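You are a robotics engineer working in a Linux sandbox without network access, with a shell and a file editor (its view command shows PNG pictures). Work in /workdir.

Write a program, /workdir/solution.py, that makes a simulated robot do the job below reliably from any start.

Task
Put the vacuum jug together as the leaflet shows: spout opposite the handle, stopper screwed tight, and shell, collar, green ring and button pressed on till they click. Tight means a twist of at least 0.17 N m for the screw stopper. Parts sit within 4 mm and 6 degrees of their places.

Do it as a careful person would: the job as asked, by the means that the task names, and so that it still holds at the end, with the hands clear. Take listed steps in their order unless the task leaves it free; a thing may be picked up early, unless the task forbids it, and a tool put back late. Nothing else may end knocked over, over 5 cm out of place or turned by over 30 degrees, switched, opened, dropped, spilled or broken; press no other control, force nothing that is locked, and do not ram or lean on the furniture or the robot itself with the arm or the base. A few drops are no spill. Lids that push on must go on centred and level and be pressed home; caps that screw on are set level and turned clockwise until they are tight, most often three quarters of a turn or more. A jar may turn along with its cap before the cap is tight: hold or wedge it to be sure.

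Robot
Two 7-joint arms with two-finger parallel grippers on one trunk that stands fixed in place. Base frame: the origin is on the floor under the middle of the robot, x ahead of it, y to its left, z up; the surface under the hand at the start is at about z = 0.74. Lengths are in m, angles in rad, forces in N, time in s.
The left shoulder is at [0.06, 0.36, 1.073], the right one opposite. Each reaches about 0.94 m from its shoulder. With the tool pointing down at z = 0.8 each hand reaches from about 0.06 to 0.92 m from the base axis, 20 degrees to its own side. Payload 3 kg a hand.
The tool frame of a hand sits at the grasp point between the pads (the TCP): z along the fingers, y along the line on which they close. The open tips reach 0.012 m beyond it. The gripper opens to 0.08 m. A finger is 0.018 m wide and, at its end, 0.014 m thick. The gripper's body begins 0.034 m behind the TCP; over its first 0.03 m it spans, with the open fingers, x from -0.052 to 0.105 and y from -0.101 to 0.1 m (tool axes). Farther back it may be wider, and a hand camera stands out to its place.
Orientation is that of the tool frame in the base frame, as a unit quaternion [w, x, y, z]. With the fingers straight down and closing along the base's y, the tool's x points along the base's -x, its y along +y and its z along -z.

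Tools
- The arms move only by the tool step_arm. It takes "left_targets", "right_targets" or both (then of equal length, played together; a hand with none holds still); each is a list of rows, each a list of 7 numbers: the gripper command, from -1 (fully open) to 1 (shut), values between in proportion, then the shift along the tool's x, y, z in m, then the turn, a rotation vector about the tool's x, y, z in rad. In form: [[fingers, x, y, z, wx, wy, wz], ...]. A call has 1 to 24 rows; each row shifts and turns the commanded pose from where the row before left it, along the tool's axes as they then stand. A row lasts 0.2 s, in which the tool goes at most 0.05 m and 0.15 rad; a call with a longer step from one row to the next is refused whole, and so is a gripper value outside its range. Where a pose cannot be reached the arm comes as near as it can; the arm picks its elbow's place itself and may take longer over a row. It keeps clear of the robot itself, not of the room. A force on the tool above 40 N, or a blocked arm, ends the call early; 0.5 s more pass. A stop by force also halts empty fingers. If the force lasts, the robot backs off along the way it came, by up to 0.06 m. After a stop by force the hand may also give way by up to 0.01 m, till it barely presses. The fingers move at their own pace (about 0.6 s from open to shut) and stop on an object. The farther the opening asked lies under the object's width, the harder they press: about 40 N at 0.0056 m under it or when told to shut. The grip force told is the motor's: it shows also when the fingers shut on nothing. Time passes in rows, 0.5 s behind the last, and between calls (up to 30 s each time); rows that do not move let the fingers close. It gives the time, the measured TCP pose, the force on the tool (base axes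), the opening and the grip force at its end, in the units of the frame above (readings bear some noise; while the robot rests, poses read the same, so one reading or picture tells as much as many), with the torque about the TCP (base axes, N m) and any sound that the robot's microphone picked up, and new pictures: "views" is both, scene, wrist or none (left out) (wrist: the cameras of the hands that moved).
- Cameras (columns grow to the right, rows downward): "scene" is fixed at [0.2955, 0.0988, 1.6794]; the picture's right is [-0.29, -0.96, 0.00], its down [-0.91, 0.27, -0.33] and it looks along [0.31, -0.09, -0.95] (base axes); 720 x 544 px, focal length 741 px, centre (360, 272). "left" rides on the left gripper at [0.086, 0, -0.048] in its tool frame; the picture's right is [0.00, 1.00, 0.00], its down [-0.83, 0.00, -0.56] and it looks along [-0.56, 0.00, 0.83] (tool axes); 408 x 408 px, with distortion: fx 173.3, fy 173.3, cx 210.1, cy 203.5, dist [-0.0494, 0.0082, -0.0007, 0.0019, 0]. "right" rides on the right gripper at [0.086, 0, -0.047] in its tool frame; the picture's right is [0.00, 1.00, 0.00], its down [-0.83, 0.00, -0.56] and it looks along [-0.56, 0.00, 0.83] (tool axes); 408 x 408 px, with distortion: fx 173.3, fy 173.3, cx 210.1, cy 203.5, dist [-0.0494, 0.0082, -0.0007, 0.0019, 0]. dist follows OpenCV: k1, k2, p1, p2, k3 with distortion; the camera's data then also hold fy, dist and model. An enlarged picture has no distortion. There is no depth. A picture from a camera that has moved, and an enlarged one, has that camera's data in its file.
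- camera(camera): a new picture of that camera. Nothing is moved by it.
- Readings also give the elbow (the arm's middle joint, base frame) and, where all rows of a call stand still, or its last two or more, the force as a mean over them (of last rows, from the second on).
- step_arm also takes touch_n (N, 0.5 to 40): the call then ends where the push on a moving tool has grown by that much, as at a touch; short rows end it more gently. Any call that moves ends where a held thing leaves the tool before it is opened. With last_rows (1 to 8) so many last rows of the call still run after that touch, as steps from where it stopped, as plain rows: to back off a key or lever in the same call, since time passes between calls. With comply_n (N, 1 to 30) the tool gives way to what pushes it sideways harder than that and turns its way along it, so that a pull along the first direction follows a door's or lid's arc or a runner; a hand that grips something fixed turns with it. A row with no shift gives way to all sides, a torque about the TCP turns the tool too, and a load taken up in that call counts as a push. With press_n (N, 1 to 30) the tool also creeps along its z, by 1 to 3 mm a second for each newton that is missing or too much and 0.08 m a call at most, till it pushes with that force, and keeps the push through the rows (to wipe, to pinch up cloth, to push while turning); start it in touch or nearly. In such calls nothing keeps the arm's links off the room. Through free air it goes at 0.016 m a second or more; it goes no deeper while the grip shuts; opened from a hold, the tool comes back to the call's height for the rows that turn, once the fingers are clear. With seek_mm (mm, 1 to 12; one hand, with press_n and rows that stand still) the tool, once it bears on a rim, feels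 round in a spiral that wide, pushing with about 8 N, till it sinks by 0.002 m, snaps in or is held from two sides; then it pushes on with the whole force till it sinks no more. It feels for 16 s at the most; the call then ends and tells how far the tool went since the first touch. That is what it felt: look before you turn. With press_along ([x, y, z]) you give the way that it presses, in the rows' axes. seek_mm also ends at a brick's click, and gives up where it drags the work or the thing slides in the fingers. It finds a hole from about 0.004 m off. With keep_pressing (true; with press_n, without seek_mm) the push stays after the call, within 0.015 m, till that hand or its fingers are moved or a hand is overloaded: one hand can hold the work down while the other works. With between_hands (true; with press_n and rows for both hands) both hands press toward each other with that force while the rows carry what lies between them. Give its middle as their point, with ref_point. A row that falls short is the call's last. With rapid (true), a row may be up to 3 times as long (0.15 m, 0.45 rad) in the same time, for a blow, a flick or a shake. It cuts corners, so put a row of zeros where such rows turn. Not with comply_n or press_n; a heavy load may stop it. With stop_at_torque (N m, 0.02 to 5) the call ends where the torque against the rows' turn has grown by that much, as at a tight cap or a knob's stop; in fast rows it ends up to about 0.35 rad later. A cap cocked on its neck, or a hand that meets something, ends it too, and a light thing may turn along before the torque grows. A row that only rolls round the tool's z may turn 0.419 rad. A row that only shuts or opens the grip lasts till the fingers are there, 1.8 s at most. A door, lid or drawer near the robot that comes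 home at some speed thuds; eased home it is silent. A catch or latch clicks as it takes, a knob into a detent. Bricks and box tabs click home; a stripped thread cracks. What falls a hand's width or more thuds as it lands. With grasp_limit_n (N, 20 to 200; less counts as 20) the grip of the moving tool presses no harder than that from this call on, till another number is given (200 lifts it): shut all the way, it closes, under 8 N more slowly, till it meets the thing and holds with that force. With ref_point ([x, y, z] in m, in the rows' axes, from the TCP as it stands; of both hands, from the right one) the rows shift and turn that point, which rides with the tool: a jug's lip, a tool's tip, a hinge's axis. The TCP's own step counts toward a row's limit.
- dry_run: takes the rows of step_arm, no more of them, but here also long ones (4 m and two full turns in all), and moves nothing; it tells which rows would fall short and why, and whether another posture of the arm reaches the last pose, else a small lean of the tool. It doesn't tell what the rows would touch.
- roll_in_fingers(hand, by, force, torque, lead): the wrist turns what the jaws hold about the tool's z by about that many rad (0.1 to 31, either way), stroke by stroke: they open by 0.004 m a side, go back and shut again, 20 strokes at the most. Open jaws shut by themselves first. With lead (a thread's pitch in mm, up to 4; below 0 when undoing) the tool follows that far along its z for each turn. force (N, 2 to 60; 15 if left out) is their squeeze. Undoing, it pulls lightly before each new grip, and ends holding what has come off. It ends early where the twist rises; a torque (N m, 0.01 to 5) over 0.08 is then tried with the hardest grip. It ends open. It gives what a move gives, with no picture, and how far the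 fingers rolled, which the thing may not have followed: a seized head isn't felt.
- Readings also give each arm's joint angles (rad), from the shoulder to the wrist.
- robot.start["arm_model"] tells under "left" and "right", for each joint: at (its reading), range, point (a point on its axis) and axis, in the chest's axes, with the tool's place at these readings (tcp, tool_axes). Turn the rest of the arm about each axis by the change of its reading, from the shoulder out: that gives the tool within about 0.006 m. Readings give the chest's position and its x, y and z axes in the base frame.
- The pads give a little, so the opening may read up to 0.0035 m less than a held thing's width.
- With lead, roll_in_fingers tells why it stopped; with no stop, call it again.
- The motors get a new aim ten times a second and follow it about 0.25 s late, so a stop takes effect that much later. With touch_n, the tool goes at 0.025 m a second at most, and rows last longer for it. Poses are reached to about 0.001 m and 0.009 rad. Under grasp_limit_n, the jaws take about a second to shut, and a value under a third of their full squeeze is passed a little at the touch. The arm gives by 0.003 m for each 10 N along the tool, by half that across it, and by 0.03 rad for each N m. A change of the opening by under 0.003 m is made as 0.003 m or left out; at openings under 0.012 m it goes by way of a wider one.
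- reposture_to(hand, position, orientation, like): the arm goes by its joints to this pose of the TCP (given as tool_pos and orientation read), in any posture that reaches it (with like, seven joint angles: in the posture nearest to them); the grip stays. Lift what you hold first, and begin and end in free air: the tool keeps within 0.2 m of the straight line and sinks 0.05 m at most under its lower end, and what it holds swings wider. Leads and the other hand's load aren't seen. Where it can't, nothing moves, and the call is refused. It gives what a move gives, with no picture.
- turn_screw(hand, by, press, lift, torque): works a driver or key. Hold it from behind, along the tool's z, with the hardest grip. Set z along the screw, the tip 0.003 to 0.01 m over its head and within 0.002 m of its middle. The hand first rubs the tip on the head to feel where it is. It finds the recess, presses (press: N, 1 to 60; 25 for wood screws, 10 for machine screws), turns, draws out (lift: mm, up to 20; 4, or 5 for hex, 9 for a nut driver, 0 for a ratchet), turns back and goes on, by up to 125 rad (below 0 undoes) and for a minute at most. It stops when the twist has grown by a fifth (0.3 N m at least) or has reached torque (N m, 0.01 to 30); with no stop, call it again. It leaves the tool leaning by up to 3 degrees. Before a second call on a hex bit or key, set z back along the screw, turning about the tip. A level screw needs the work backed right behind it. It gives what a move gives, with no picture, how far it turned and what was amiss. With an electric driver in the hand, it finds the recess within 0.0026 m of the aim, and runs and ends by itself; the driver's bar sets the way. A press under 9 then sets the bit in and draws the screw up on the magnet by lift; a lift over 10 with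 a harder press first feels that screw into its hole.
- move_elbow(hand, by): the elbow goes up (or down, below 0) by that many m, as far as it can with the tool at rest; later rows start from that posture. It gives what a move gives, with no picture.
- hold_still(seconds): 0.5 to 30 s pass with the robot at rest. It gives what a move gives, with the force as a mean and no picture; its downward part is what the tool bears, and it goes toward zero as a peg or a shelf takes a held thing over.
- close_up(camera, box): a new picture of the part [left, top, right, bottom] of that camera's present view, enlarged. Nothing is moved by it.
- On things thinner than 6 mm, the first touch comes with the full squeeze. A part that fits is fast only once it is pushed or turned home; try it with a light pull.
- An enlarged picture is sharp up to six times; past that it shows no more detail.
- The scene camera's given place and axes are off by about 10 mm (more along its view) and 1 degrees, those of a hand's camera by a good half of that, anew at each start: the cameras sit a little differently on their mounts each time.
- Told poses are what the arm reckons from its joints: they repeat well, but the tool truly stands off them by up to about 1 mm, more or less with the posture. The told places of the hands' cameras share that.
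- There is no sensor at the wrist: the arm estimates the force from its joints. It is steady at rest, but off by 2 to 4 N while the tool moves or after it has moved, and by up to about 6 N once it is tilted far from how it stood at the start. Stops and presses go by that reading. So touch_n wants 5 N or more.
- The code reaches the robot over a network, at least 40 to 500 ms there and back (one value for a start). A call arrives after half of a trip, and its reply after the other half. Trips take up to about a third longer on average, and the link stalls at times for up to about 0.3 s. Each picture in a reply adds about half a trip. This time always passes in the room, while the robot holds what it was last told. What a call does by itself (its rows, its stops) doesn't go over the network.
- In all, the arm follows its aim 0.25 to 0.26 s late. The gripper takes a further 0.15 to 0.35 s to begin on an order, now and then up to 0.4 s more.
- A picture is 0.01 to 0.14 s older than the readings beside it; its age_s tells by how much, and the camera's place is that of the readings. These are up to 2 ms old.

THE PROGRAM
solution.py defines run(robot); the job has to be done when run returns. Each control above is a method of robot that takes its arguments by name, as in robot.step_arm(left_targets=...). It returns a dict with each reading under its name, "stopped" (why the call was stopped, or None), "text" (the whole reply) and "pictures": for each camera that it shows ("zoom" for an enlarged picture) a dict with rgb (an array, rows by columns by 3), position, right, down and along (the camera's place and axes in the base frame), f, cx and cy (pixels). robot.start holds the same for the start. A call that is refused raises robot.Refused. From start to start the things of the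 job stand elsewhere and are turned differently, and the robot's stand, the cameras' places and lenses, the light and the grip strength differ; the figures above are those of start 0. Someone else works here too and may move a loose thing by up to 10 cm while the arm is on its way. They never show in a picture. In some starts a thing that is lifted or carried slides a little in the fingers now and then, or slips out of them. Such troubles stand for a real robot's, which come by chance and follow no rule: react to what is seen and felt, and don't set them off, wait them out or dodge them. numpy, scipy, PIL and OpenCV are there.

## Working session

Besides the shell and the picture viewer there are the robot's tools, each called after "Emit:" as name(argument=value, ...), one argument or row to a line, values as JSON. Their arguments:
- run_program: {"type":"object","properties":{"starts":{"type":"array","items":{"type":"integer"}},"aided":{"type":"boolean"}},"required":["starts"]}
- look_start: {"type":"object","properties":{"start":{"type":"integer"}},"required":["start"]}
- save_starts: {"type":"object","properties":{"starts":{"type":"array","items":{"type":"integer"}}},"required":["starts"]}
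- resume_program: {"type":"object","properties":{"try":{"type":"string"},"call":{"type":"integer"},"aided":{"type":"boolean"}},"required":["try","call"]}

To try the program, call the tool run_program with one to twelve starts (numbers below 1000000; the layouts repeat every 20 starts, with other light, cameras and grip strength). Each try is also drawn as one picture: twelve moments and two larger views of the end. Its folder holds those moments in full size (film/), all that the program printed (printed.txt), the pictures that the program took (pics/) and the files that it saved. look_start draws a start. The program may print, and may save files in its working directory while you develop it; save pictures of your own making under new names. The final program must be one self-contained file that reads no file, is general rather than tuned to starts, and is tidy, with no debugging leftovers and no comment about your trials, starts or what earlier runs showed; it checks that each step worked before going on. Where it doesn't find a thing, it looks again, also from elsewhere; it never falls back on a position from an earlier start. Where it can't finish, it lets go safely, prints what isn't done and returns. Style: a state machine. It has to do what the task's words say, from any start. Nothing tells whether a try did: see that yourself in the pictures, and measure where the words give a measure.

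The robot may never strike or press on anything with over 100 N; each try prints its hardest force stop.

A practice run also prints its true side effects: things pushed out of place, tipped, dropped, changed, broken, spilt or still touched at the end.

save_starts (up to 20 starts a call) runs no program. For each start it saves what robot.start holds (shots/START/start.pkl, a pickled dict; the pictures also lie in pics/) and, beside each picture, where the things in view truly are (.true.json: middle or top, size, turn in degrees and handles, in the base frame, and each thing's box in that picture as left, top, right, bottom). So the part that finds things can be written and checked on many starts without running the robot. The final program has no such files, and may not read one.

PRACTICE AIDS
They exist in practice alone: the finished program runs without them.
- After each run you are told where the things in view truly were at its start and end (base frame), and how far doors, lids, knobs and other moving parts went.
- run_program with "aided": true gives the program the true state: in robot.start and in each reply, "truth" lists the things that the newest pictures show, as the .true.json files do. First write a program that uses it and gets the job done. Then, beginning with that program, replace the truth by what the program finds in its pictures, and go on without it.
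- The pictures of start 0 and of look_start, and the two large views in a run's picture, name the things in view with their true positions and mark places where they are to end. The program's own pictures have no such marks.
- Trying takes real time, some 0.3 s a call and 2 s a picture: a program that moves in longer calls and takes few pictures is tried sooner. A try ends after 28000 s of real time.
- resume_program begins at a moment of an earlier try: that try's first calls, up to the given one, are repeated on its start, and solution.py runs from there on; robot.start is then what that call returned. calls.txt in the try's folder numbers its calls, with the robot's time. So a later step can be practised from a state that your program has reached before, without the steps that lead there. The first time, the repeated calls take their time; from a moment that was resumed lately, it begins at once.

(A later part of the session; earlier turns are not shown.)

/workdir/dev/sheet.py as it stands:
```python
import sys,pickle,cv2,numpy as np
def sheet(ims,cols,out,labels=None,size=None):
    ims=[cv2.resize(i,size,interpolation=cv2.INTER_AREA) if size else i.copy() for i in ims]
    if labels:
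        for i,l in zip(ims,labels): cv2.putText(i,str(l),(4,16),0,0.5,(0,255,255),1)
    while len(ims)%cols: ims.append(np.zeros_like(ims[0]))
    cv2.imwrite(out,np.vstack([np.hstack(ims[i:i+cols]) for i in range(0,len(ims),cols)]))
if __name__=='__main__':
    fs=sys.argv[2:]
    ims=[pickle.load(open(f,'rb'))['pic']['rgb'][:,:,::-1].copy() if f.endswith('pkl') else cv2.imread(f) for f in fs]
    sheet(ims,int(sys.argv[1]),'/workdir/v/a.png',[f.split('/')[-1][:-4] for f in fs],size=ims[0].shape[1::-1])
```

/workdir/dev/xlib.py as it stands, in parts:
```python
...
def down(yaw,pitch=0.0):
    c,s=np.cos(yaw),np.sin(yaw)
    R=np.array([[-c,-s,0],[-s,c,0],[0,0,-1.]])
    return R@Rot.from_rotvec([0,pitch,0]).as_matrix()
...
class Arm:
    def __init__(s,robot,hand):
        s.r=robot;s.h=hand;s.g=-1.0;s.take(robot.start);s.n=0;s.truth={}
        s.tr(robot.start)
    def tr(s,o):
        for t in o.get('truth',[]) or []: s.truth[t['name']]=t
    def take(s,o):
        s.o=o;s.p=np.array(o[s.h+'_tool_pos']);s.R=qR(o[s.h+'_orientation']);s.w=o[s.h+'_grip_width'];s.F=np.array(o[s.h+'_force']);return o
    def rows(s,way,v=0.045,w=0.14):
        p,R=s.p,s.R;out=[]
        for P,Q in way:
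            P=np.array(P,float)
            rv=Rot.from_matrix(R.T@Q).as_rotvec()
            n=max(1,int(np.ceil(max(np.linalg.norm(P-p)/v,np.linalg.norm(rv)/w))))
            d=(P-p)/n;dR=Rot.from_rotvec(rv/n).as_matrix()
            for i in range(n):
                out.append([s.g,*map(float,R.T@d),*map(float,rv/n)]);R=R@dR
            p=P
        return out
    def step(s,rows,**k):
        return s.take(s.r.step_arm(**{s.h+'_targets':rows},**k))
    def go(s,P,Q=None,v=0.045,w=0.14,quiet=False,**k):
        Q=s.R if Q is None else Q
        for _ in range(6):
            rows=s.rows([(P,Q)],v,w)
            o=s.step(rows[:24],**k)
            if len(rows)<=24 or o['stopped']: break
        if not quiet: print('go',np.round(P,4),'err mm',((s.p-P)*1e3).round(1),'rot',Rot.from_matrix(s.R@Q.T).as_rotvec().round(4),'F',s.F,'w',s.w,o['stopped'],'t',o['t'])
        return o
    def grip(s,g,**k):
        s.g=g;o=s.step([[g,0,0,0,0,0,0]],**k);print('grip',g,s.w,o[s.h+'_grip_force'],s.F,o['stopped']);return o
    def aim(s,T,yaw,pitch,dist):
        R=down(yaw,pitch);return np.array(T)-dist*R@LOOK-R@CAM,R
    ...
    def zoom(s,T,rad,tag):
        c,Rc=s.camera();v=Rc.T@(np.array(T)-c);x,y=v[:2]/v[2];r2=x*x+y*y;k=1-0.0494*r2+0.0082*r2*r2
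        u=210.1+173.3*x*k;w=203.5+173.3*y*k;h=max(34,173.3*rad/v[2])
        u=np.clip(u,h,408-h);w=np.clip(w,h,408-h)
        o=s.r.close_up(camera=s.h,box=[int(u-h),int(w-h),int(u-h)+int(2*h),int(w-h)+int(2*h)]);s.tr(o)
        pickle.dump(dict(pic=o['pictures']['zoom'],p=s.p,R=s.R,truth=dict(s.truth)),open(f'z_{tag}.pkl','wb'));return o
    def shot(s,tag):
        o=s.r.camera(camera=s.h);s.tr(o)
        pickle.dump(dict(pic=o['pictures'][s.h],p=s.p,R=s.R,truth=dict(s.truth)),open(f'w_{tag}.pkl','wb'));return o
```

```bash
cd /workdir; R=runs/004_start12; grep -n "grip\|stopped" $R/printed.txt | cut -c1-150 | head -30; python3 dev/sheet.py 4 $R/z_{stop,ring,col,bask,but,liner}{0,1}.pkl
```

```text
1:go [0.604 0.047 0.753] err mm [ 5.6  2.6 62.8] rot [ 0.072 -0.022  0.006] F [-0.2 -0.9 -0.5] w 0.08 stopped in row 4 (right hand): the force on the 
2:grip 1.0 0.0 22.0 [ 1.4 -0.6  0.3] None
5:go [0.604 0.047 0.754] err mm [ 4.2  1.9 66.9] rot [ 0.02   -0.0119  0.0039] F [-0.4  1.2 -1.3] w 0.0 stopped in row 3 (right hand): the force on th
6:grip -1.0 0.08 0.0 [-0.8  0.2 -1. ] None
8:grip 1.0 0.0512 18.4 [-1.   0.3  0.1] None
12:grip -1.0 0.08 0.1 [ 0.5 -0.8  0.7] None
14:grip 1.0 0.0451 18.4 [ 1.2 -1.1  0.4] None
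18:grip -1.0 0.08 0.0 [-1.   1.3  1.2] None
20:grip 1.0 0.0601 18.3 [-2.3 -2.  26.8] None
24:grip -1.0 0.0798 0.0 [-1.6 -0.8 25.8] None
26:grip 1.0 0.0073 31.0 [0.  1.2 0.3] None
30:grip -1.0 0.08 0.0 [-0.7  0.3  1.3] None
32:grip 1.0 0.0269 17.6 [ 0.2  1.1 -0.8] None
36:grip -1.0 0.0798 0.1 [0.7 1.2 0.8] None
38:grip 1.0 0.0414 17.3 [-0.1  0.2  0.5] None
42:grip -1.0 0.08 0.1 [0.3 0.2 1.4] None
45:grip 1.0 0.034 0.9 [-2.5  0.7 -0.8] stopped in row 1 (left hand): the force on the tool passed its limit at 40 N (the readings are from after the s
51:go [0.434 0.2   0.901] err mm [ 0.7  0.1 18.6] rot [0. 0. 0.] F [-0.8  0.7 -0.1] w 0.0 stopped in row 2 (left hand): the force on the tool passed i
52:grip -1.0 0.0798 0.1 [-0.5  0.7 -0.5] None
54:grip 1.0 0.0439 37.4 [-0.2  0.1 -1.3] None
61:grip -1.0 0.0798 0.1 [ 0.2 -0.4 -1.6] None
```

View /workdir/v/a.png

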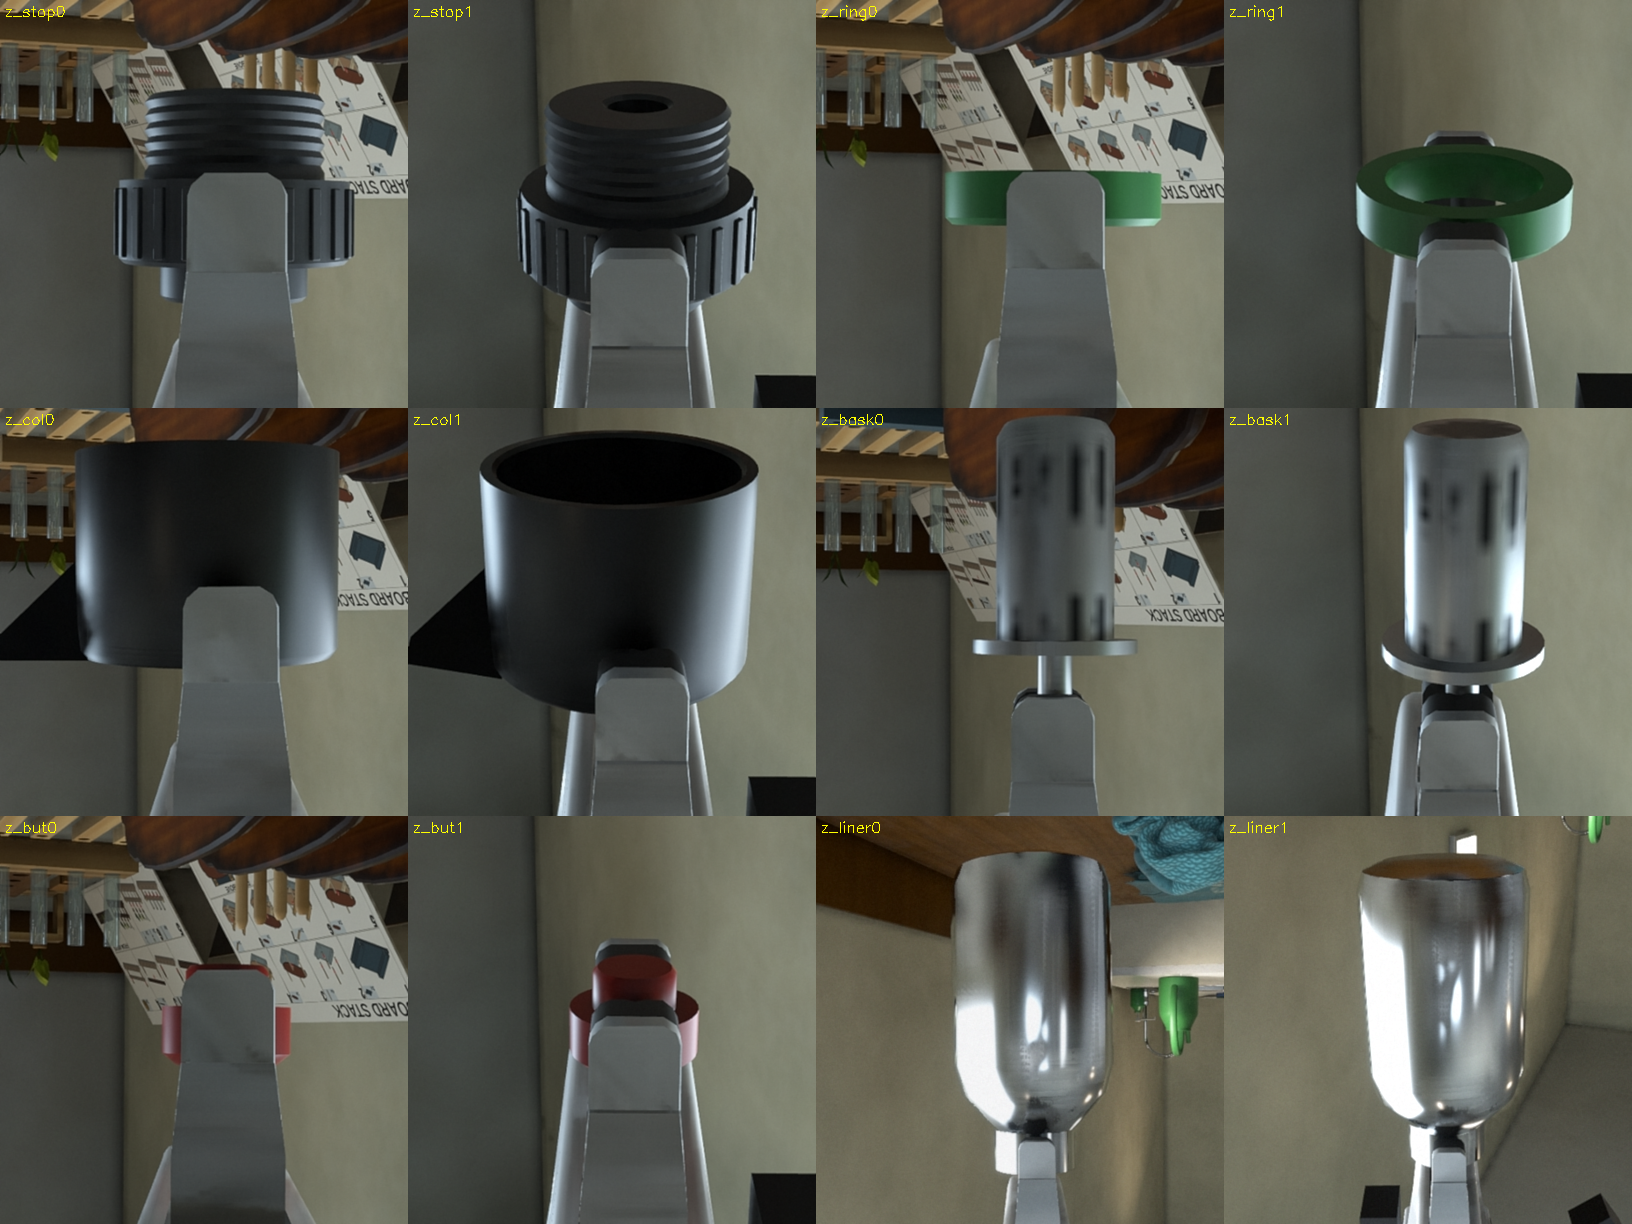

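```bash
cd /workdir; cat >> dev/xlib.py <<'E'
def sounds(o): return [l for l in o['text'].split('\n') if 'sound' in l.lower() or 'click' in l.lower() or 'heard' in l.lower()]
def tru(A,*names):
    for n in names:
        t=A.truth.get(n)
        if t: print('   T',n,t['centre'],'yaw',t['yaw'],'tilt',t['tilt'],t['foot_top_z'])
def creep(A,n,d,fmax,**k):
    F0=A.F.copy()
    for i in range(n):
        o=A.step([[A.g,0,0,d,0,0,0]],**k)
        print('   z %.4f xy %s dF %s w %.4f'%(A.p[2],A.p[:2].round(4),(A.F-F0).round(1),A.w),sounds(o),o['stopped'] or '')
        if A.F[2]-F0[2]>fmax or o['stopped']: break
def pick(A,c,gz,yaw,force=20,hi=0.98,op=-1.0):
    A.g=op
    A.go([A.p[0],A.p[1],max(hi,A.p[2])],quiet=True)
    A.go([c[0],c[1],hi],down(yaw),quiet=True)
    A.go([c[0],c[1],gz+0.03],down(yaw),quiet=True)
    A.go([c[0],c[1],gz],down(yaw),v=0.015)
    A.grip(1.0,grasp_limit_n=force)
    A.go([c[0],c[1],hi],down(yaw),quiet=True)
def opening(w): return 1-2*w/0.08
def axis(t,off):
    a=np.radians(t['yaw']);return np.array(t['centre'][:2])+off*np.array([np.cos(a),np.sin(a)])
E
cat dev/xlib.py > solution.py; cat >> solution.py <<'E'
def run(robot):
    L=Arm(robot,'left');A=Arm(robot,'right');A.truth=T=L.truth
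    def side(c,rad,tag,B,yaw,d=0.26):
        P,Q=B.aim(c,yaw,-0.8,d);B.go(P,Q,quiet=True);B.zoom(c,rad,tag)
    L.go([0.35,0.35,1.12],down(-0.6),quiet=True)
    pick(A,T['liner cushion']['centre'],0.756,-1.4,op=opening(0.06))
    f=T['jug foot']['centre']
    A.go([f[0],f[1],0.98],down(1.4));A.shot('c0')
    A.go([f[0],f[1],0.80],down(1.4));A.shot('c1')
    A.go([f[0],f[1],0.772],down(1.4),v=0.01)
    creep(A,20,0.001,6)
    A.grip(opening(0.052));A.go([f[0],f[1],0.86]);A.shot('c2');tru(A,'liner cushion','jug foot')
    A.go([f[0],f[1],1.0]);A.go([0.4,-0.35,1.1],down(0))
    pick(L,T['mirrored flask liner']['centre'],0.897,0,40,hi=1.1)
    f=T['jug foot']['centre']
    L.go([f[0],f[1],1.1],down(0));L.go([f[0],f[1],0.94],down(0));L.shot('l0')
    L.go([f[0],f[1],0.925],down(0),v=0.01)
    creep(L,20,0.001,6)
    L.grip(-1);L.go([f[0],f[1],1.0]);L.shot('l1');tru(L,'liner cushion','jug foot','mirrored flask liner')
    c=axis(T['steel jug shell'],0.0245)
    pick(L,c,0.9065,0,60,hi=1.12)
    L.shot('s0');tru(L,'steel jug shell')
    L.go([f[0],f[1],1.12],down(0));
    side([f[0],f[1],1.04],0.11,'shellside',A,1.2,0.35)
    L.go([f[0],f[1],0.96],down(0),v=0.01,touch_n=6);L.shot('s1')
    creep(L,25,0.002,35)
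    creep(L,15,0.001,35)
    L.grip(-1);L.go([f[0],f[1],1.0]);L.shot('s2');tru(L,'liner cushion','jug foot','mirrored flask liner','steel jug shell')
    side([f[0],f[1],0.84],0.11,'jugside',A,1.2,0.35)
E
```

```text
(no output)
```

Emit:
run_program(
  starts=[12],
  aided=true,
)

```text
start 12: the program ran to its end; ended at 109 s after 88 calls; force stops 1, the hardest at 41 N; side effects: none; picture: runs/005_start12/film.png
truly, at the start (base frame, m): jug foot middle [0.445, 0.048, 0.757], turned -91.0 degrees; liner cushion middle [0.545, -0.304, 0.748], turned 147.0 degrees; mirrored flask liner middle [0.611, 0.184, 0.822], turned 29.0 degrees; neck seal middle [0.604, 0.047, 0.747], turned -108.0 degrees; tea leaf basket middle [0.456, -0.182, 0.781], turned 12.0 degrees; steel jug shell middle [0.434, 0.2, 0.824], turned -31.0 degrees; spout collar middle [0.442, -0.101, 0.763], turned -171.0 degrees; screw stopper middle [0.269, 0.039, 0.762], turned 6.0 degrees; marker ring middle [0.27, -0.077, 0.745], turned -14.0 degrees; pouring button middle [0.325, -0.222, 0.751], turned 64.0 degrees; oval serving board middle [0.568, -0.51, 0.832], turned -90.0 degrees; oval serving board middle [0.626, -0.51, 0.832], turned -90.0 degrees; oval serving board middle [0.684, -0.51, 0.832], turned -90.0 degrees; oval serving board middle [0.742, -0.51, 0.832], turned -90.0 degrees; board holder middle [0.654, -0.51, 0.777], turned -90.0 degrees; jug leaflet middle [0.794, 0.037, 0.873], turned -91.0 degrees
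truly, at the end (base frame, m): jug foot middle [0.444, 0.048, 0.757], turned -91.0 degrees; mirrored flask liner middle [0.446, 0.048, 0.843], turned 29.0 degrees; neck seal middle [0.604, 0.047, 0.747], turned -108.0 degrees; tea leaf basket middle [0.456, -0.182, 0.781], turned 12.0 degrees; steel jug shell middle [0.427, 0.062, 0.858], turned -32.0 degrees; spout collar middle [0.442, -0.101, 0.763], turned -171.0 degrees; screw stopper middle [0.269, 0.039, 0.762], turned 6.0 degrees; marker ring middle [0.27, -0.077, 0.745], turned -14.0 degrees; pouring button middle [0.325, -0.222, 0.751], turned 64.0 degrees; jug leaflet middle [0.794, 0.037, 0.873], turned -91.0 degrees; oval serving board middle [0.568, -0.514, 0.832], turned -90.0 degrees
ilt 0 [0.745, 0.761]
   T jug foot [0.445, 0.049, 0.757] yaw -91.0 tilt 0 [0.74, 0.774]
   T mirrored flask liner [0.446, 0.048, 0.843] yaw 29.0 tilt 0 [0.761, 0.925]
go [0.455  0.1874 0.9065] err mm [0.3 0.3 0.1] rot [-0.004 -0.006 -0.002] F [-1.4 -0.1 -0.6] w 0.0798 None t 69.5
grip 1.0 0.0512 38.2 [-1.1 -0.4 -0.8] None
   T steel jug shell [0.435, 0.2, 1.037] yaw -31.0 tilt 2 [0.949, 1.124]
go [0.445 0.049 1.12 ] err mm [ 0.7 -0.5  1.1] rot [-0.004  0.002  0.   ] F [-0.2 -0.2 -3.1] w 0.0512 None t 75.0
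go [0.445 0.049 0.96 ] err mm [ 0.3  1.3 -0.4] rot [ 0.006 -0.002  0.002] F [-0.9  0.2 -3.1] w 0.0512 None t 85.2
   z 0.9581 xy [0.4458 0.0502] dF [-0.4  0.4  0.1] w 0.0512 [] 
   z 0.9557 xy [0.446  0.0501] dF [-0.5  0.5  0.4] w 0.0512 [] 
   z 0.9531 xy [0.4458 0.0503] dF [-0.1  0.4  0.4] w 0.0512 [] 
   z 0.9518 xy [0.4459 0.0503] dF [-0.2  0.3  0.7] w 0.0512 [] 
   z 0.9490 xy [0.446  0.0502] dF [0.1 0.1 0.9] w 0.0512 [] 
   z 0.9475 xy [0.446  0.0504] dF [ 0.  -0.4  0.8] w 0.0512 [] 
   z 0.9457 xy [0.4461 0.0502] dF [ 0.3 -0.3  1.2] w 0.0512 [] 
   z 0.9437 xy [0.4461 0.0504] dF [0.6 0.3 0.8] w 0.0512 [] 
   z 0.9423 xy [0.4461 0.0505] dF [0.3 0.2 1.7] w 0.0512 [] 
   z 0.9421 xy [0.4465 0.0503] dF [1.9 1.4 6.7] w 0.0512 [] 
   z 0.9419 xy [0.4471 0.0503] dF [ 2.5  0.6 10.6] w 0.0510 [] 
   z 0.9413 xy [0.4481 0.0496] dF [ 3.7  1.1 13.4] w 0.0510 [] 
   z 0.9409 xy [0.4486 0.0494] dF [ 4.1  1.1 16. ] w 0.0510 [] 
   z 0.9409 xy [0.4487 0.0494] dF [ 5.   0.9 18.9] w 0.0510 [] 
   z 0.9406 xy [0.4492 0.0493] dF [ 4.8  1.6 21.8] w 0.0510 [] 
   z 0.9403 xy [0.4498 0.0492] dF [ 3.7  1.9 26.1] w 0.0510 [] 
   z 0.9402 xy [0.4498 0.0492] dF [ 3.8  1.8 30.7] w 0.0510 [] 
   z 0.9401 xy [0.45   0.0491] dF [ 2.9  2.6 35. ] w 0.0510 [] 
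   z 0.9400 xy [0.4503 0.0489] dF [ 2.3  3.4 39.6] w 0.0510 [] 
   z 0.9404 xy [0.4501 0.0487] dF [ -3.2  -4.1 -35.4] w 0.0510 [] stopped in row 1 (left hand): the force on the tool passed its limit at 41 N (the readings are from after the stop); the commanded pose is now the measured one
grip -1 0.08 0.0 [-1.  -0.4 -1.4] None
go [0.445 0.049 1.   ] err mm [ 0.3 -0.3 -0.3] rot [ 0.    -0.002 -0.002] F [-0.2  0.5 -2.5] w 0.08 None t 105.9
   T liner cushion [0.444, 0.049, 0.753] yaw -52.0 tilt 0 [0.745, 0.761]
   T jug foot [0.444, 0.048, 0.757] yaw -91.0 tilt 0 [0.74, 0.774]
   T mirrored flask liner [0.446, 0.048, 0.843] yaw 29.0 tilt 0 [0.76, 0.925]
   T steel jug shell [0.427, 0.062, 0.858] yaw -32.0 tilt 0 [0.774, 0.942]
```

```bash
cd /workdir; cut -c1-170 runs/005_start12/printed.txt
```

```text
go [ 0.545 -0.304  0.756] err mm [ 0.1 -0.4  0.7] rot [ 0.0028  0.0002 -0.0023] F [ 0.3 -0.6  2.8] w 0.0601 None t 8.7
grip 1.0 0.0414 17.4 [ 0.  -0.8  2.4] None
go [0.445 0.048 0.98 ] err mm [-1.3  0.   0.6] rot [-0.0018 -0.0041 -0.0034] F [0.5 0.5 0.3] w 0.0412 None t 16.9
go [0.445 0.048 0.8  ] err mm [ 0.3 -0.3  0.5] rot [0.002  0.0069 0.0023] F [-0.1 -0.8 -0.1] w 0.0412 None t 19.0
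go [0.445 0.048 0.772] err mm [-0.5  0.8 -0.6] rot [-0.0031 -0.0026  0.0051] F [ 0.7 -0.3  1.6] w 0.0412 None t 20.5
   z 0.7700 xy [0.4445 0.0486] dF [-1.1  0.2 -0.7] w 0.0412 [] 
   z 0.7692 xy [0.4447 0.0487] dF [-0.6 -0.6  0.1] w 0.0412 [] 
   z 0.7679 xy [0.4446 0.0487] dF [-0.7 -0.1 -1. ] w 0.0412 [] 
   z 0.7681 xy [0.4446 0.0487] dF [-0.8 -0.1 -1. ] w 0.0412 [] 
   z 0.7672 xy [0.4443 0.0486] dF [-0.5 -0.3 -1.4] w 0.0412 [] 
   z 0.7661 xy [0.4445 0.0486] dF [ 0.5 -0.6  0.3] w 0.0412 [] 
   z 0.7658 xy [0.4446 0.0484] dF [ 0.5 -1.1  1.3] w 0.0412 [] 
   z 0.7634 xy [0.4446 0.0492] dF [-0.3 -0.2 -0.6] w 0.0412 [] 
   z 0.7634 xy [0.4446 0.0492] dF [-0.8 -0.6  2.2] w 0.0412 [] 
   z 0.7633 xy [0.4447 0.0492] dF [-1.4 -1.3  4.8] w 0.0412 [] 
   z 0.7633 xy [0.4447 0.0493] dF [-2.1 -2.1  7.3] w 0.0412 [] 
grip -0.2999999999999998 0.0523 0.0 [ 0.2 -0.6  0.9] None
go [0.445 0.048 0.86 ] err mm [ 0.4 -0.7 -3.6] rot [0. 0. 0.] F [-1.1  0.9 -0.6] w 0.0523 None t 33.6
   T liner cushion [0.445, 0.049, 0.753] yaw -52.0 tilt 0 [0.745, 0.761]
   T jug foot [0.445, 0.049, 0.757] yaw -91.0 tilt 0 [0.74, 0.774]
go [0.445 0.048 1.   ] err mm [-0.8 -0.7  1.1] rot [ 0.0013 -0.0015 -0.0013] F [ 0.3 -0.5 -0.6] w 0.0523 None t 35.4
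go [ 0.4  -0.35  1.1 ] err mm [ 0.3  0.4 -0.8] rot [ 0.004 -0.004  0.   ] F [ 0.5  1.4 -0.1] w 0.0523 None t 38.4
go [0.611 0.184 0.897] err mm [-0.1 -0.6  0. ] rot [ 0.     0.004 -0.002] F [-0.6 -0.2 -1. ] w 0.08 None t 44.0
grip 1.0 0.0439 38.6 [-0.5  0.2 -1.1] None
go [0.445 0.049 1.1  ] err mm [-0.4  0.2 -1.5] rot [ 0.002 -0.004  0.002] F [ 0.1 -0.1 -3.4] w 0.0439 None t 49.4
go [0.445 0.049 0.94 ] err mm [-0.3 -0.9  1.3] rot [ 0.    -0.006  0.002] F [ 0.2  0.3 -3.7] w 0.0439 None t 50.9
go [0.445 0.049 0.925] err mm [ 0.2 -0.2 -0.3] rot [-0.006  0.    -0.006] F [-0.1  0.5 -2.6] w 0.0439 None t 52.2
   z 0.9231 xy [0.4452 0.0487] dF [ 0.1 -0.1 -0.3] w 0.0439 [] 
   z 0.9225 xy [0.4454 0.049 ] dF [-0.2  0.  -0.5] w 0.0439 [] 
   z 0.9212 xy [0.4455 0.049 ] dF [ 0.1 -0.3 -0.6] w 0.0439 [] 
   z 0.9205 xy [0.4452 0.0491] dF [-0.1 -0.5 -0.1] w 0.0439 [] 
   z 0.9190 xy [0.4452 0.049 ] dF [-0.1 -0.3  0. ] w 0.0439 [] 
   z 0.9185 xy [0.4452 0.049 ] dF [ 0.1 -0.4  0.3] w 0.0439 [] 
   z 0.9178 xy [0.4451 0.0491] dF [ 0.  -0.5  1.7] w 0.0439 [] 
   z 0.9176 xy [0.4452 0.049 ] dF [ 0.1 -0.4  4. ] w 0.0439 [] 
   z 0.9175 xy [0.4451 0.049 ] dF [ 0.1 -0.4  4.9] w 0.0439 [] 
   z 0.9174 xy [0.4453 0.0489] dF [-0.1 -0.3  6.9] w 0.0439 [] 
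grip -1 0.0798 0.1 [ 0.  -0.1 -0.7] None
go [0.445 0.049 1.   ] err mm [ 0.3  0.  -3.7] rot [-0.002 -0.002 -0.002] F [ 0.  -0.8 -1.3] w 0.0798 None t 63.8
   T liner cushion [0.445, 0.049, 0.753] yaw -52.0 tilt 0 [0.745, 0.761]
   T jug foot [0.445, 0.049, 0.757] yaw -91.0 tilt 0 [0.74, 0.774]
   T mirrored flask liner [0.446, 0.048, 0.843] yaw 29.0 tilt 0 [0.761, 0.925]
go [0.455  0.1874 0.9065] err mm [0.3 0.3 0.1] rot [-0.004 -0.006 -0.002] F [-1.4 -0.1 -0.6] w 0.0798 None t 69.5
grip 1.0 0.0512 38.2 [-1.1 -0.4 -0.8] None
   T steel jug shell [0.435, 0.2, 1.037] yaw -31.0 tilt 2 [0.949, 1.124]
go [0.445 0.049 1.12 ] err mm [ 0.7 -0.5  1.1] rot [-0.004  0.002  0.   ] F [-0.2 -0.2 -3.1] w 0.0512 None t 75.0
go [0.445 0.049 0.96 ] err mm [ 0.3  1.3 -0.4] rot [ 0.006 -0.002  0.002] F [-0.9  0.2 -3.1] w 0.0512 None t 85.2
   z 0.9581 xy [0.4458 0.0502] dF [-0.4  0.4  0.1] w 0.0512 [] 
   z 0.9557 xy [0.446  0.0501] dF [-0.5  0.5  0.4] w 0.0512 [] 
   z 0.9531 xy [0.4458 0.0503] dF [-0.1  0.4  0.4] w 0.0512 [] 
   z 0.9518 xy [0.4459 0.0503] dF [-0.2  0.3  0.7] w 0.0512 [] 
   z 0.9490 xy [0.446  0.0502] dF [0.1 0.1 0.9] w 0.0512 [] 
   z 0.9475 xy [0.446  0.0504] dF [ 0.  -0.4  0.8] w 0.0512 [] 
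   z 0.9457 xy [0.4461 0.0502] dF [ 0.3 -0.3  1.2] w 0.0512 [] 
   z 0.9437 xy [0.4461 0.0504] dF [0.6 0.3 0.8] w 0.0512 [] 
   z 0.9423 xy [0.4461 0.0505] dF [0.3 0.2 1.7] w 0.0512 [] 
   z 0.9421 xy [0.4465 0.0503] dF [1.9 1.4 6.7] w 0.0512 [] 
   z 0.9419 xy [0.4471 0.0503] dF [ 2.5  0.6 10.6] w 0.0510 [] 
   z 0.9413 xy [0.4481 0.0496] dF [ 3.7  1.1 13.4] w 0.0510 [] 
   z 0.9409 xy [0.4486 0.0494] dF [ 4.1  1.1 16. ] w 0.0510 [] 
   z 0.9409 xy [0.4487 0.0494] dF [ 5.   0.9 18.9] w 0.0510 [] 
   z 0.9406 xy [0.4492 0.0493] dF [ 4.8  1.6 21.8] w 0.0510 [] 
   z 0.9403 xy [0.4498 0.0492] dF [ 3.7  1.9 26.1] w 0.0510 [] 
   z 0.9402 xy [0.4498 0.0492] dF [ 3.8  1.8 30.7] w 0.0510 [] 
   z 0.9401 xy [0.45   0.0491] dF [ 2.9  2.6 35. ] w 0.0510 [] 
   z 0.9400 xy [0.4503 0.0489] dF [ 2.3  3.4 39.6] w 0.0510 [] 
   z 0.9404 xy [0.4501 0.0487] dF [ -3.2  -4.1 -35.4] w 0.0510 [] stopped in row 1 (left hand): the force on the tool passed its limit at 41 N (the readings are from afte
grip -1 0.08 0.0 [-1.  -0.4 -1.4] None
go [0.445 0.049 1.   ] err mm [ 0.3 -0.3 -0.3] rot [ 0.    -0.002 -0.002] F [-0.2  0.5 -2.5] w 0.08 None t 105.9
   T liner cushion [0.444, 0.049, 0.753] yaw -52.0 tilt 0 [0.745, 0.761]
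   T jug foot [0.444, 0.048, 0.757] yaw -91.0 tilt 0 [0.74, 0.774]
   T mirrored flask liner [0.446, 0.048, 0.843] yaw 29.0 tilt 0 [0.76, 0.925]
   T steel jug shell [0.427, 0.062, 0.858] yaw -32.0 tilt 0 [0.774, 0.942]
```

```bash
cd /workdir; R=runs/005_start12; python3 dev/sheet.py 4 $R/w_{c0,c1,l0,s0,s1,s2}.pkl $R/z_{shellside,jugside}.pkl
```

```text
(no output)
```

View /workdir/v/a.png

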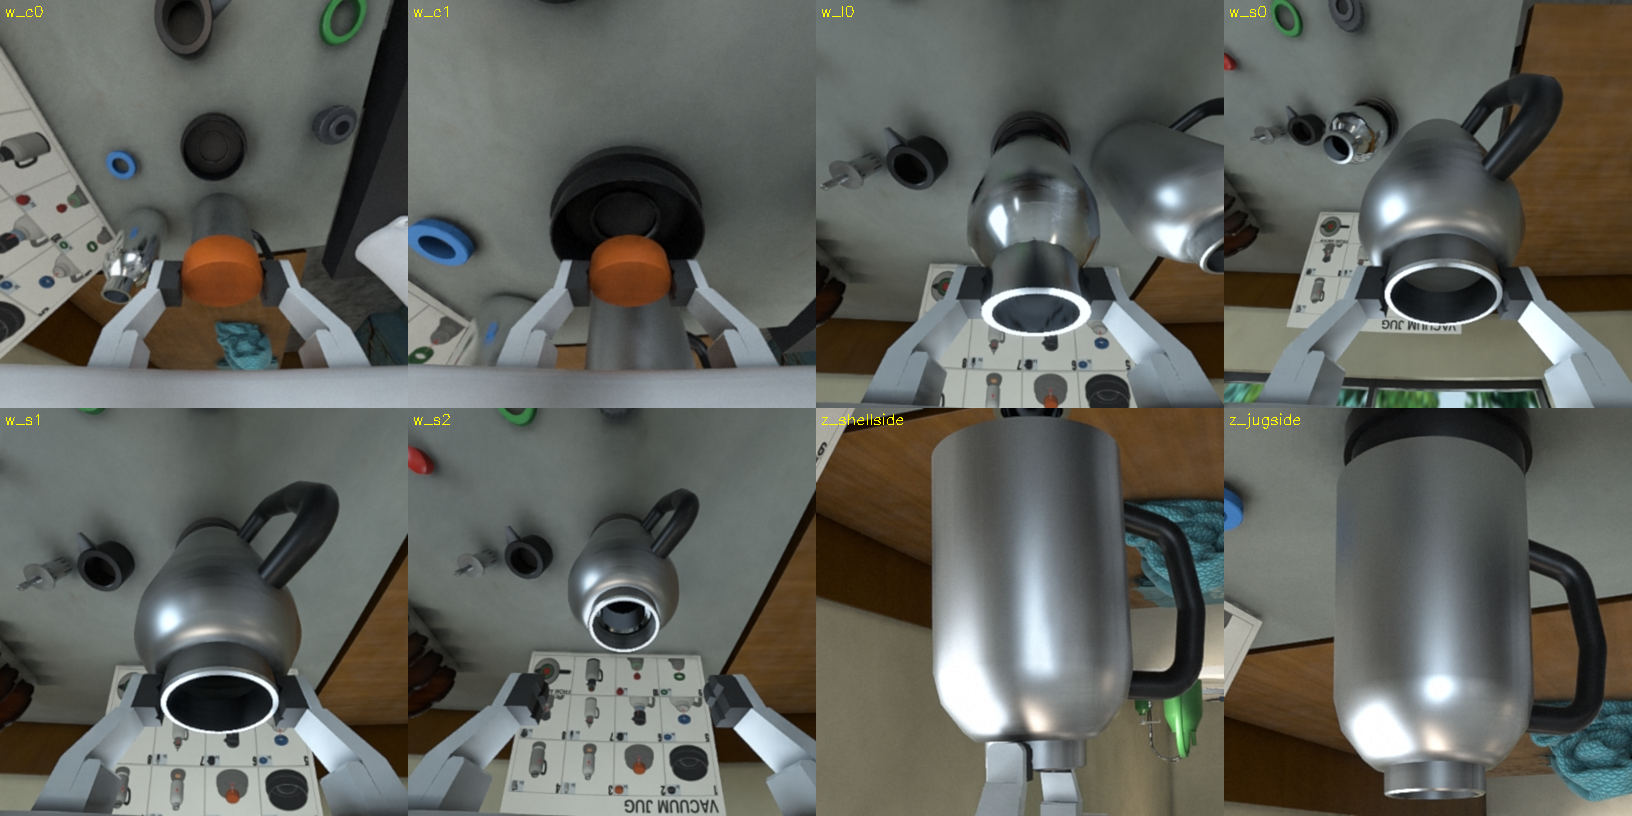

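```bash
cd /workdir; sed -n '58,70p' runs/005_start12/calls.txt
python3 - <<'E'
s=open('dev/xlib.py').read()
s=s.replace("s.take(robot.start);s.n=0","s.take(robot.start);s.cp,s.cR=s.p,s.R;s.n=0")
s=s.replace("p,R=s.p,s.R;out=[]","p,R=s.cp,s.cR;out=[]")
s=s.replace("        return s.take(s.r.step_arm(**{s.h+'_targets':rows},**k))","""        o=s.take(s.r.step_arm(**{s.h+'_targets':rows},**k));s.tr(o)
        for r in rows:
            s.cp=s.cp+s.cR@np.array(r[1:4]);s.cR=s.cR@Rot.from_rotvec(r[4:]).as_matrix()
        if o['stopped'] or 'press_n' in k or 'comply_n' in k or np.linalg.norm(s.cp-s.p)>0.025: s.cp,s.cR=s.p,s.R
        return o""")
s+='''
def tell(o): print('   >>',' | '.join(l for l in o['text'].split('\\n') if not any(l.startswith(k) for k in ('chest','left_joint ','right_joint ','left_elbow','right_elbow'))))
def tell1(o,h): print('   >>',' | '.join(l for l in o['text'].split('\\n') if not any(l.startswith(k) for k in ('chest',h+'_joint ',h+' joints',h+'_elbow','right_' if h=='left' else 'left_'))))
'''
open('dev/xlib.py','w').write(s)
E
cat dev/xlib.py > solution.py; cat >> solution.py <<'E'
def run(robot):
    L=Arm(robot,'left');A=Arm(robot,'right');A.truth=T=L.truth;L.g=1.0
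    print(L.p)
    L.go([L.p[0],L.p[1],0.93],v=0.005,touch_n=5);tell1(L.o,'left')
    o=L.step([[1,0,0,0,0,0,0]]*4,press_n=25,seek_mm=8);tell1(o,'left')
    L.shot('s');tru(L,'jug foot','mirrored flask liner','steel jug shell')
    creep(L,10,0.001,10)
    L.grip(-1);L.go(L.p+[0,0,0.08]);L.shot('s2');tru(L,'liner cushion','jug foot','mirrored flask liner','steel jug shell')
E
```

```text
58 73.3 s camera
59 75.0 s step_arm
60 77.8 s step_arm
61 78.0 s close_up
62 85.2 s step_arm
63 85.4 s camera
64 86.3 s step_arm
65 87.2 s step_arm
66 88.1 s step_arm
67 89.0 s step_arm
68 89.9 s step_arm
69 90.7 s step_arm
70 91.6 s step_arm
```

Emit:
resume_program(
  try="runs/005_start12",
  call=63,
  aided=true,
)

```text
start 12: the program ran to its end; ended at 114 s after 12 calls; force stops 0; side effects: none; picture: runs/006_start12/film.png
truly, at the start (base frame, m): jug foot middle [0.445, 0.048, 0.757], turned -91.0 degrees; liner cushion middle [0.545, -0.304, 0.748], turned 147.0 degrees; mirrored flask liner middle [0.611, 0.184, 0.822], turned 29.0 degrees; neck seal middle [0.604, 0.047, 0.747], turned -108.0 degrees; tea leaf basket middle [0.456, -0.182, 0.781], turned 12.0 degrees; steel jug shell middle [0.434, 0.2, 0.824], turned -31.0 degrees; spout collar middle [0.442, -0.101, 0.763], turned -171.0 degrees; screw stopper middle [0.269, 0.039, 0.762], turned 6.0 degrees; marker ring middle [0.27, -0.077, 0.745], turned -14.0 degrees; pouring button middle [0.325, -0.222, 0.751], turned 64.0 degrees; oval serving board middle [0.568, -0.51, 0.832], turned -90.0 degrees; oval serving board middle [0.626, -0.51, 0.832], turned -90.0 degrees; oval serving board middle [0.684, -0.51, 0.832], turned -90.0 degrees; oval serving board middle [0.742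, -0.51, 0.832], turned -90.0 degrees; board holder middle [0.654, -0.51, 0.777], turned -90.0 degrees; jug leaflet middle [0.794, 0.037, 0.873], turned -91.0 degrees
truly, at the end (base frame, m): jug foot middle [0.445, 0.05, 0.757], turned -90.0 degrees; mirrored flask liner middle [0.444, 0.05, 0.843], turned 28.0 degrees; neck seal middle [0.604, 0.047, 0.747], turned -108.0 degrees; tea leaf basket middle [0.456, -0.182, 0.781], turned 12.0 degrees; steel jug shell middle [0.424, 0.064, 0.858], turned -33.0 degrees; spout collar middle [0.442, -0.101, 0.763], turned -171.0 degrees; screw stopper middle [0.269, 0.039, 0.762], turned 6.0 degrees; marker ring middle [0.27, -0.077, 0.745], turned -14.0 degrees; pouring button middle [0.325, -0.222, 0.751], turned 64.0 degrees; jug leaflet middle [0.794, 0.037, 0.873], turned -91.0 degrees
[0.4453 0.0507 0.9597]
go [0.4453 0.0507 0.93  ] err mm [ 1.  -0.1 11.8] rot [0. 0. 0.] F [-0.1  0.5 -2.8] w 0.051 stopped in row 5 (left hand): the force on the tool changed by as much as was asked; the commanded pose now lies on the row's line, as far along as the tool got t 87.2
   >> t: 87.2 | left_tool_pos: [0.4463, 0.0506, 0.9418] | left_orientation: [0.001, -0.001, 1.0, 0.003] | left_force: [-0.1, 0.5, -2.8] | left_moment: [-0.15, 0.0, -0.13] | left_grip_width: 0.051 | left_grip_force: 37.5 | stopped in row 5 (left hand): the force on the tool changed by as much as was asked; the commanded pose now lies on the row's line, as far along as the tool got
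   >> t: 104.5 | left_tool_pos: [0.4463, 0.0512, 0.9398] | left_orientation: [-0.004, -0.005, 1.0, 0.0] | left_force: [-2.4, -5.5, 4.4] | left_mean force: [-0.22, -1.48, 5.53] | left_moment: [-0.85, -0.04, -0.2] | left_grip_width: 0.0508 | left_grip_force: 36.3 | the left tool went since the first touch: [-0.0007, 0.0015, -0.0016]
   T jug foot [0.445, 0.049, 0.757] yaw -91.0 tilt 0 [0.74, 0.774]
   T mirrored flask liner [0.445, 0.05, 0.843] yaw 28.0 tilt 2 [0.759, 0.927]
   T steel jug shell [0.425, 0.064, 0.857] yaw -33.0 tilt 0 [0.773, 0.942]
   z 0.9398 xy [0.4466 0.0515] dF [-0.1  0.2  0. ] w 0.0508 [] 
   z 0.9399 xy [0.4473 0.0516] dF [-0.6  0.2  2. ] w 0.0508 [] 
   z 0.9398 xy [0.4471 0.0515] dF [-0.3  0.4  3.9] w 0.0508 [] 
   z 0.9397 xy [0.4475 0.0513] dF [0.  1.3 6.8] w 0.0508 [] 
   z 0.9396 xy [0.4474 0.0515] dF [-0.3  0.6  8.6] w 0.0508 [] 
   z 0.9395 xy [0.4473 0.0512] dF [-0.3  1.6 10.5] w 0.0508 [] 
grip -1 0.0798 0.2 [-0.9 -0.2 -2.2] None
go [0.447  0.0509 1.0202] err mm [ 0.3  0.6 -4.7] rot [0.024  0.0022 0.0079] F [-0.7  0.5 -1.9] w 0.0798 None t 113.3
   T liner cushion [0.444, 0.051, 0.753] yaw -52.0 tilt 0 [0.745, 0.761]
   T jug foot [0.445, 0.05, 0.757] yaw -90.0 tilt 0 [0.74, 0.774]
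   T mirrored flask liner [0.444, 0.05, 0.843] yaw 28.0 tilt 0 [0.76, 0.925]
   T steel jug shell [0.424, 0.064, 0.858] yaw -33.0 tilt 1 [0.773, 0.942]
```

```bash
cd /workdir; tail -3 runs/006_start12/calls.txt
cat dev/xlib.py > solution.py; cat >> solution.py <<'E'
def run(robot):
    L=Arm(robot,'left');A=Arm(robot,'right');A.truth=T=L.truth;L.g=-1.0
    def side(c,rad,tag,B,yaw,d=0.26,pitch=-0.8):
        P,Q=B.aim(c,yaw,pitch,d);B.go(P,Q,quiet=True);B.zoom(c,rad,tag)
    c=np.array([0.445,0.05,0.775])
    L.go([0.445,0.05,1.02],down(0));L.zoom([0.445,0.05,0.94],0.03,'top0')
    P,Q=L.aim([0.445,0.05,0.94],0,0.59,0.18);L.go(P,Q);L.zoom([0.445,0.05,0.94],0.03,'top1')
    L.go([0.445,0.05,1.02],down(0))
    A.go([0.44,-0.3,1.0],down(1.57))
    side(c,0.06,'a',A,1.57,0.3,-0.55)
    A.zoom(c+[0.05,0,0],0.02,'b');A.zoom(c+[-0.05,0,0],0.02,'c')
    A.go([0.44,-0.3,1.0],down(1.57))
    L.g=opening(0.04)
    L.go([0.445,0.05,0.96],down(0))
    creep(L,25,0.002,30)
    tru(L,'jug foot','mirrored flask liner','steel jug shell')
    L.go([0.445,0.05,1.02],down(0));L.zoom([0.445,0.05,0.93],0.03,'top2')
    tru(L,'jug foot','mirrored flask liner','steel jug shell')
E
```

```text
73 112.2 s step_arm
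74 113.3 s step_arm
75 113.5 s camera
```

Emit:
resume_program(
  try="runs/006_start12",
  call=75,
  aided=true,
)

```text
start 12: the program ran to its end; ended at 137 s after 25 calls; force stops 0; side effects: none; picture: runs/007_start12/film.png
truly, at the start (base frame, m): jug foot middle [0.445, 0.048, 0.757], turned -91.0 degrees; liner cushion middle [0.545, -0.304, 0.748], turned 147.0 degrees; mirrored flask liner middle [0.611, 0.184, 0.822], turned 29.0 degrees; neck seal middle [0.604, 0.047, 0.747], turned -108.0 degrees; tea leaf basket middle [0.456, -0.182, 0.781], turned 12.0 degrees; steel jug shell middle [0.434, 0.2, 0.824], turned -31.0 degrees; spout collar middle [0.442, -0.101, 0.763], turned -171.0 degrees; screw stopper middle [0.269, 0.039, 0.762], turned 6.0 degrees; marker ring middle [0.27, -0.077, 0.745], turned -14.0 degrees; pouring button middle [0.325, -0.222, 0.751], turned 64.0 degrees; oval serving board middle [0.568, -0.51, 0.832], turned -90.0 degrees; oval serving board middle [0.626, -0.51, 0.832], turned -90.0 degrees; oval serving board middle [0.684, -0.51, 0.832], turned -90.0 degrees; oval serving board middle [0.742, -0.51, 0.832], turned -90.0 degrees; board holder middle [0.654, -0.51, 0.777], turned -90.0 degrees; jug leaflet middle [0.794, 0.037, 0.873], turned -91.0 degrees
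truly, at the end (base frame, m): jug foot middle [0.445, 0.05, 0.757], turned -90.0 degrees; mirrored flask liner middle [0.446, 0.05, 0.843], turned 28.0 degrees; neck seal middle [0.604, 0.047, 0.747], turned -108.0 degrees; tea leaf basket middle [0.456, -0.182, 0.781], turned 12.0 degrees; steel jug shell middle [0.425, 0.064, 0.857], turned -33.0 degrees; spout collar middle [0.442, -0.101, 0.763], turned -171.0 degrees; screw stopper middle [0.269, 0.039, 0.762], turned 6.0 degrees; marker ring middle [0.27, -0.077, 0.745], turned -14.0 degrees; pouring button middle [0.325, -0.222, 0.751], turned 64.0 degrees; oval serving board middle [0.568, -0.514, 0.832], turned -90.0 degrees; oval serving board middle [0.626, -0.51, 0.832], turned -90.0 degrees; oval serving board middle [0.684, -0.51, 0.832], turned -90.0 degrees; board holder middle [0.654, -0.51, 0.777], turned -90.0 degrees; jug leaflet middle [0.794, 0.037, 0.873], turned -91.0 degrees; oval serving board middle [0.742, -0.51, 0.832], turned -90.0 degrees
go [0.445 0.05  1.02 ] err mm [ 0.   0.6 -0.2] rot [ 0.006  0.    -0.002] F [-0.7 -0.5 -2.3] w 0.0798 None t 114.4
go [0.4887 0.05   1.0323] err mm [-0.6 -0.4  0.2] rot [ 0.0044 -0.0015  0.0008] F [-0.3 -0.4 -2.6] w 0.0798 None t 116.3
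go [0.445 0.05  1.02 ] err mm [-0.2  0.2  0.7] rot [ 0.006  0.    -0.002] F [-0.6  0.2 -1.7] w 0.0798 None t 118.4
go [ 0.44 -0.3   1.  ] err mm [ 0.3 -0.4  0.1] rot [0.0014 0.0042 0.0008] F [0.6 1.1 0. ] w 0.08 None t 120.5
go [ 0.44 -0.3   1.  ] err mm [ 0.  -0.2  0. ] rot [ 0.     0.    -0.002] F [-0.3  0.4 -0.4] w 0.08 None t 124.8
go [0.445 0.05  0.96 ] err mm [-0.4  0.1  0.5] rot [ 0.006  0.002 -0.002] F [-0.9 -1.1 -1.1] w 0.0399 None t 126.3
   z 0.9583 xy [0.4445 0.05  ] dF [-0.1 -0.1  0.4] w 0.0399 [] 
   z 0.9565 xy [0.4445 0.0501] dF [0.  0.5 0.5] w 0.0399 [] 
   z 0.9545 xy [0.4444 0.0502] dF [-0.2  0.7  0.9] w 0.0399 [] 
   z 0.9541 xy [0.4446 0.0498] dF [-0.3  0.2  4. ] w 0.0399 [] 
   z 0.9536 xy [0.4453 0.0494] dF [-0.8 -0.3  7.9] w 0.0399 [] 
   z 0.9534 xy [0.4457 0.0496] dF [-1.1 -0.2 10.4] w 0.0399 [] 
   z 0.9534 xy [0.446 0.049] dF [-1.5  1.1 15.2] w 0.0399 [] 
   z 0.9533 xy [0.4461 0.0494] dF [-1.6  0.7 19.2] w 0.0399 [] 
   z 0.9532 xy [0.4462 0.049 ] dF [-1.6  1.6 23.6] w 0.0399 [] 
   z 0.9531 xy [0.4463 0.0489] dF [-1.5  2.  27.1] w 0.0399 [] 
   z 0.9530 xy [0.447  0.0487] dF [-1.6  3.  32.6] w 0.0399 [] 
   T jug foot [0.445, 0.05, 0.757] yaw -90.0 tilt 0 [0.74, 0.774]
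   T mirrored flask liner [0.446, 0.049, 0.842] yaw 28.0 tilt 1 [0.759, 0.924]
   T steel jug shell [0.426, 0.063, 0.857] yaw -33.0 tilt 1 [0.772, 0.942]
go [0.445 0.05  1.02 ] err mm [-0.5  0.8 -0.1] rot [ 0.006  0.    -0.002] F [ 0.  -0.1 -3. ] w 0.0399 None t 137.0
   T jug foot [0.445, 0.05, 0.757] yaw -90.0 tilt 0 [0.74, 0.774]
   T mirrored flask liner [0.446, 0.05, 0.843] yaw 28.0 tilt 0 [0.761, 0.925]
   T steel jug shell [0.425, 0.064, 0.857] yaw -33.0 tilt 1 [0.773, 0.942]
```

```bash
cd /workdir; R=runs/007_start12; python3 dev/sheet.py 3 $R/z_{top0,top1,top2,a,b,c}.pkl
```

```text
(no output)
```

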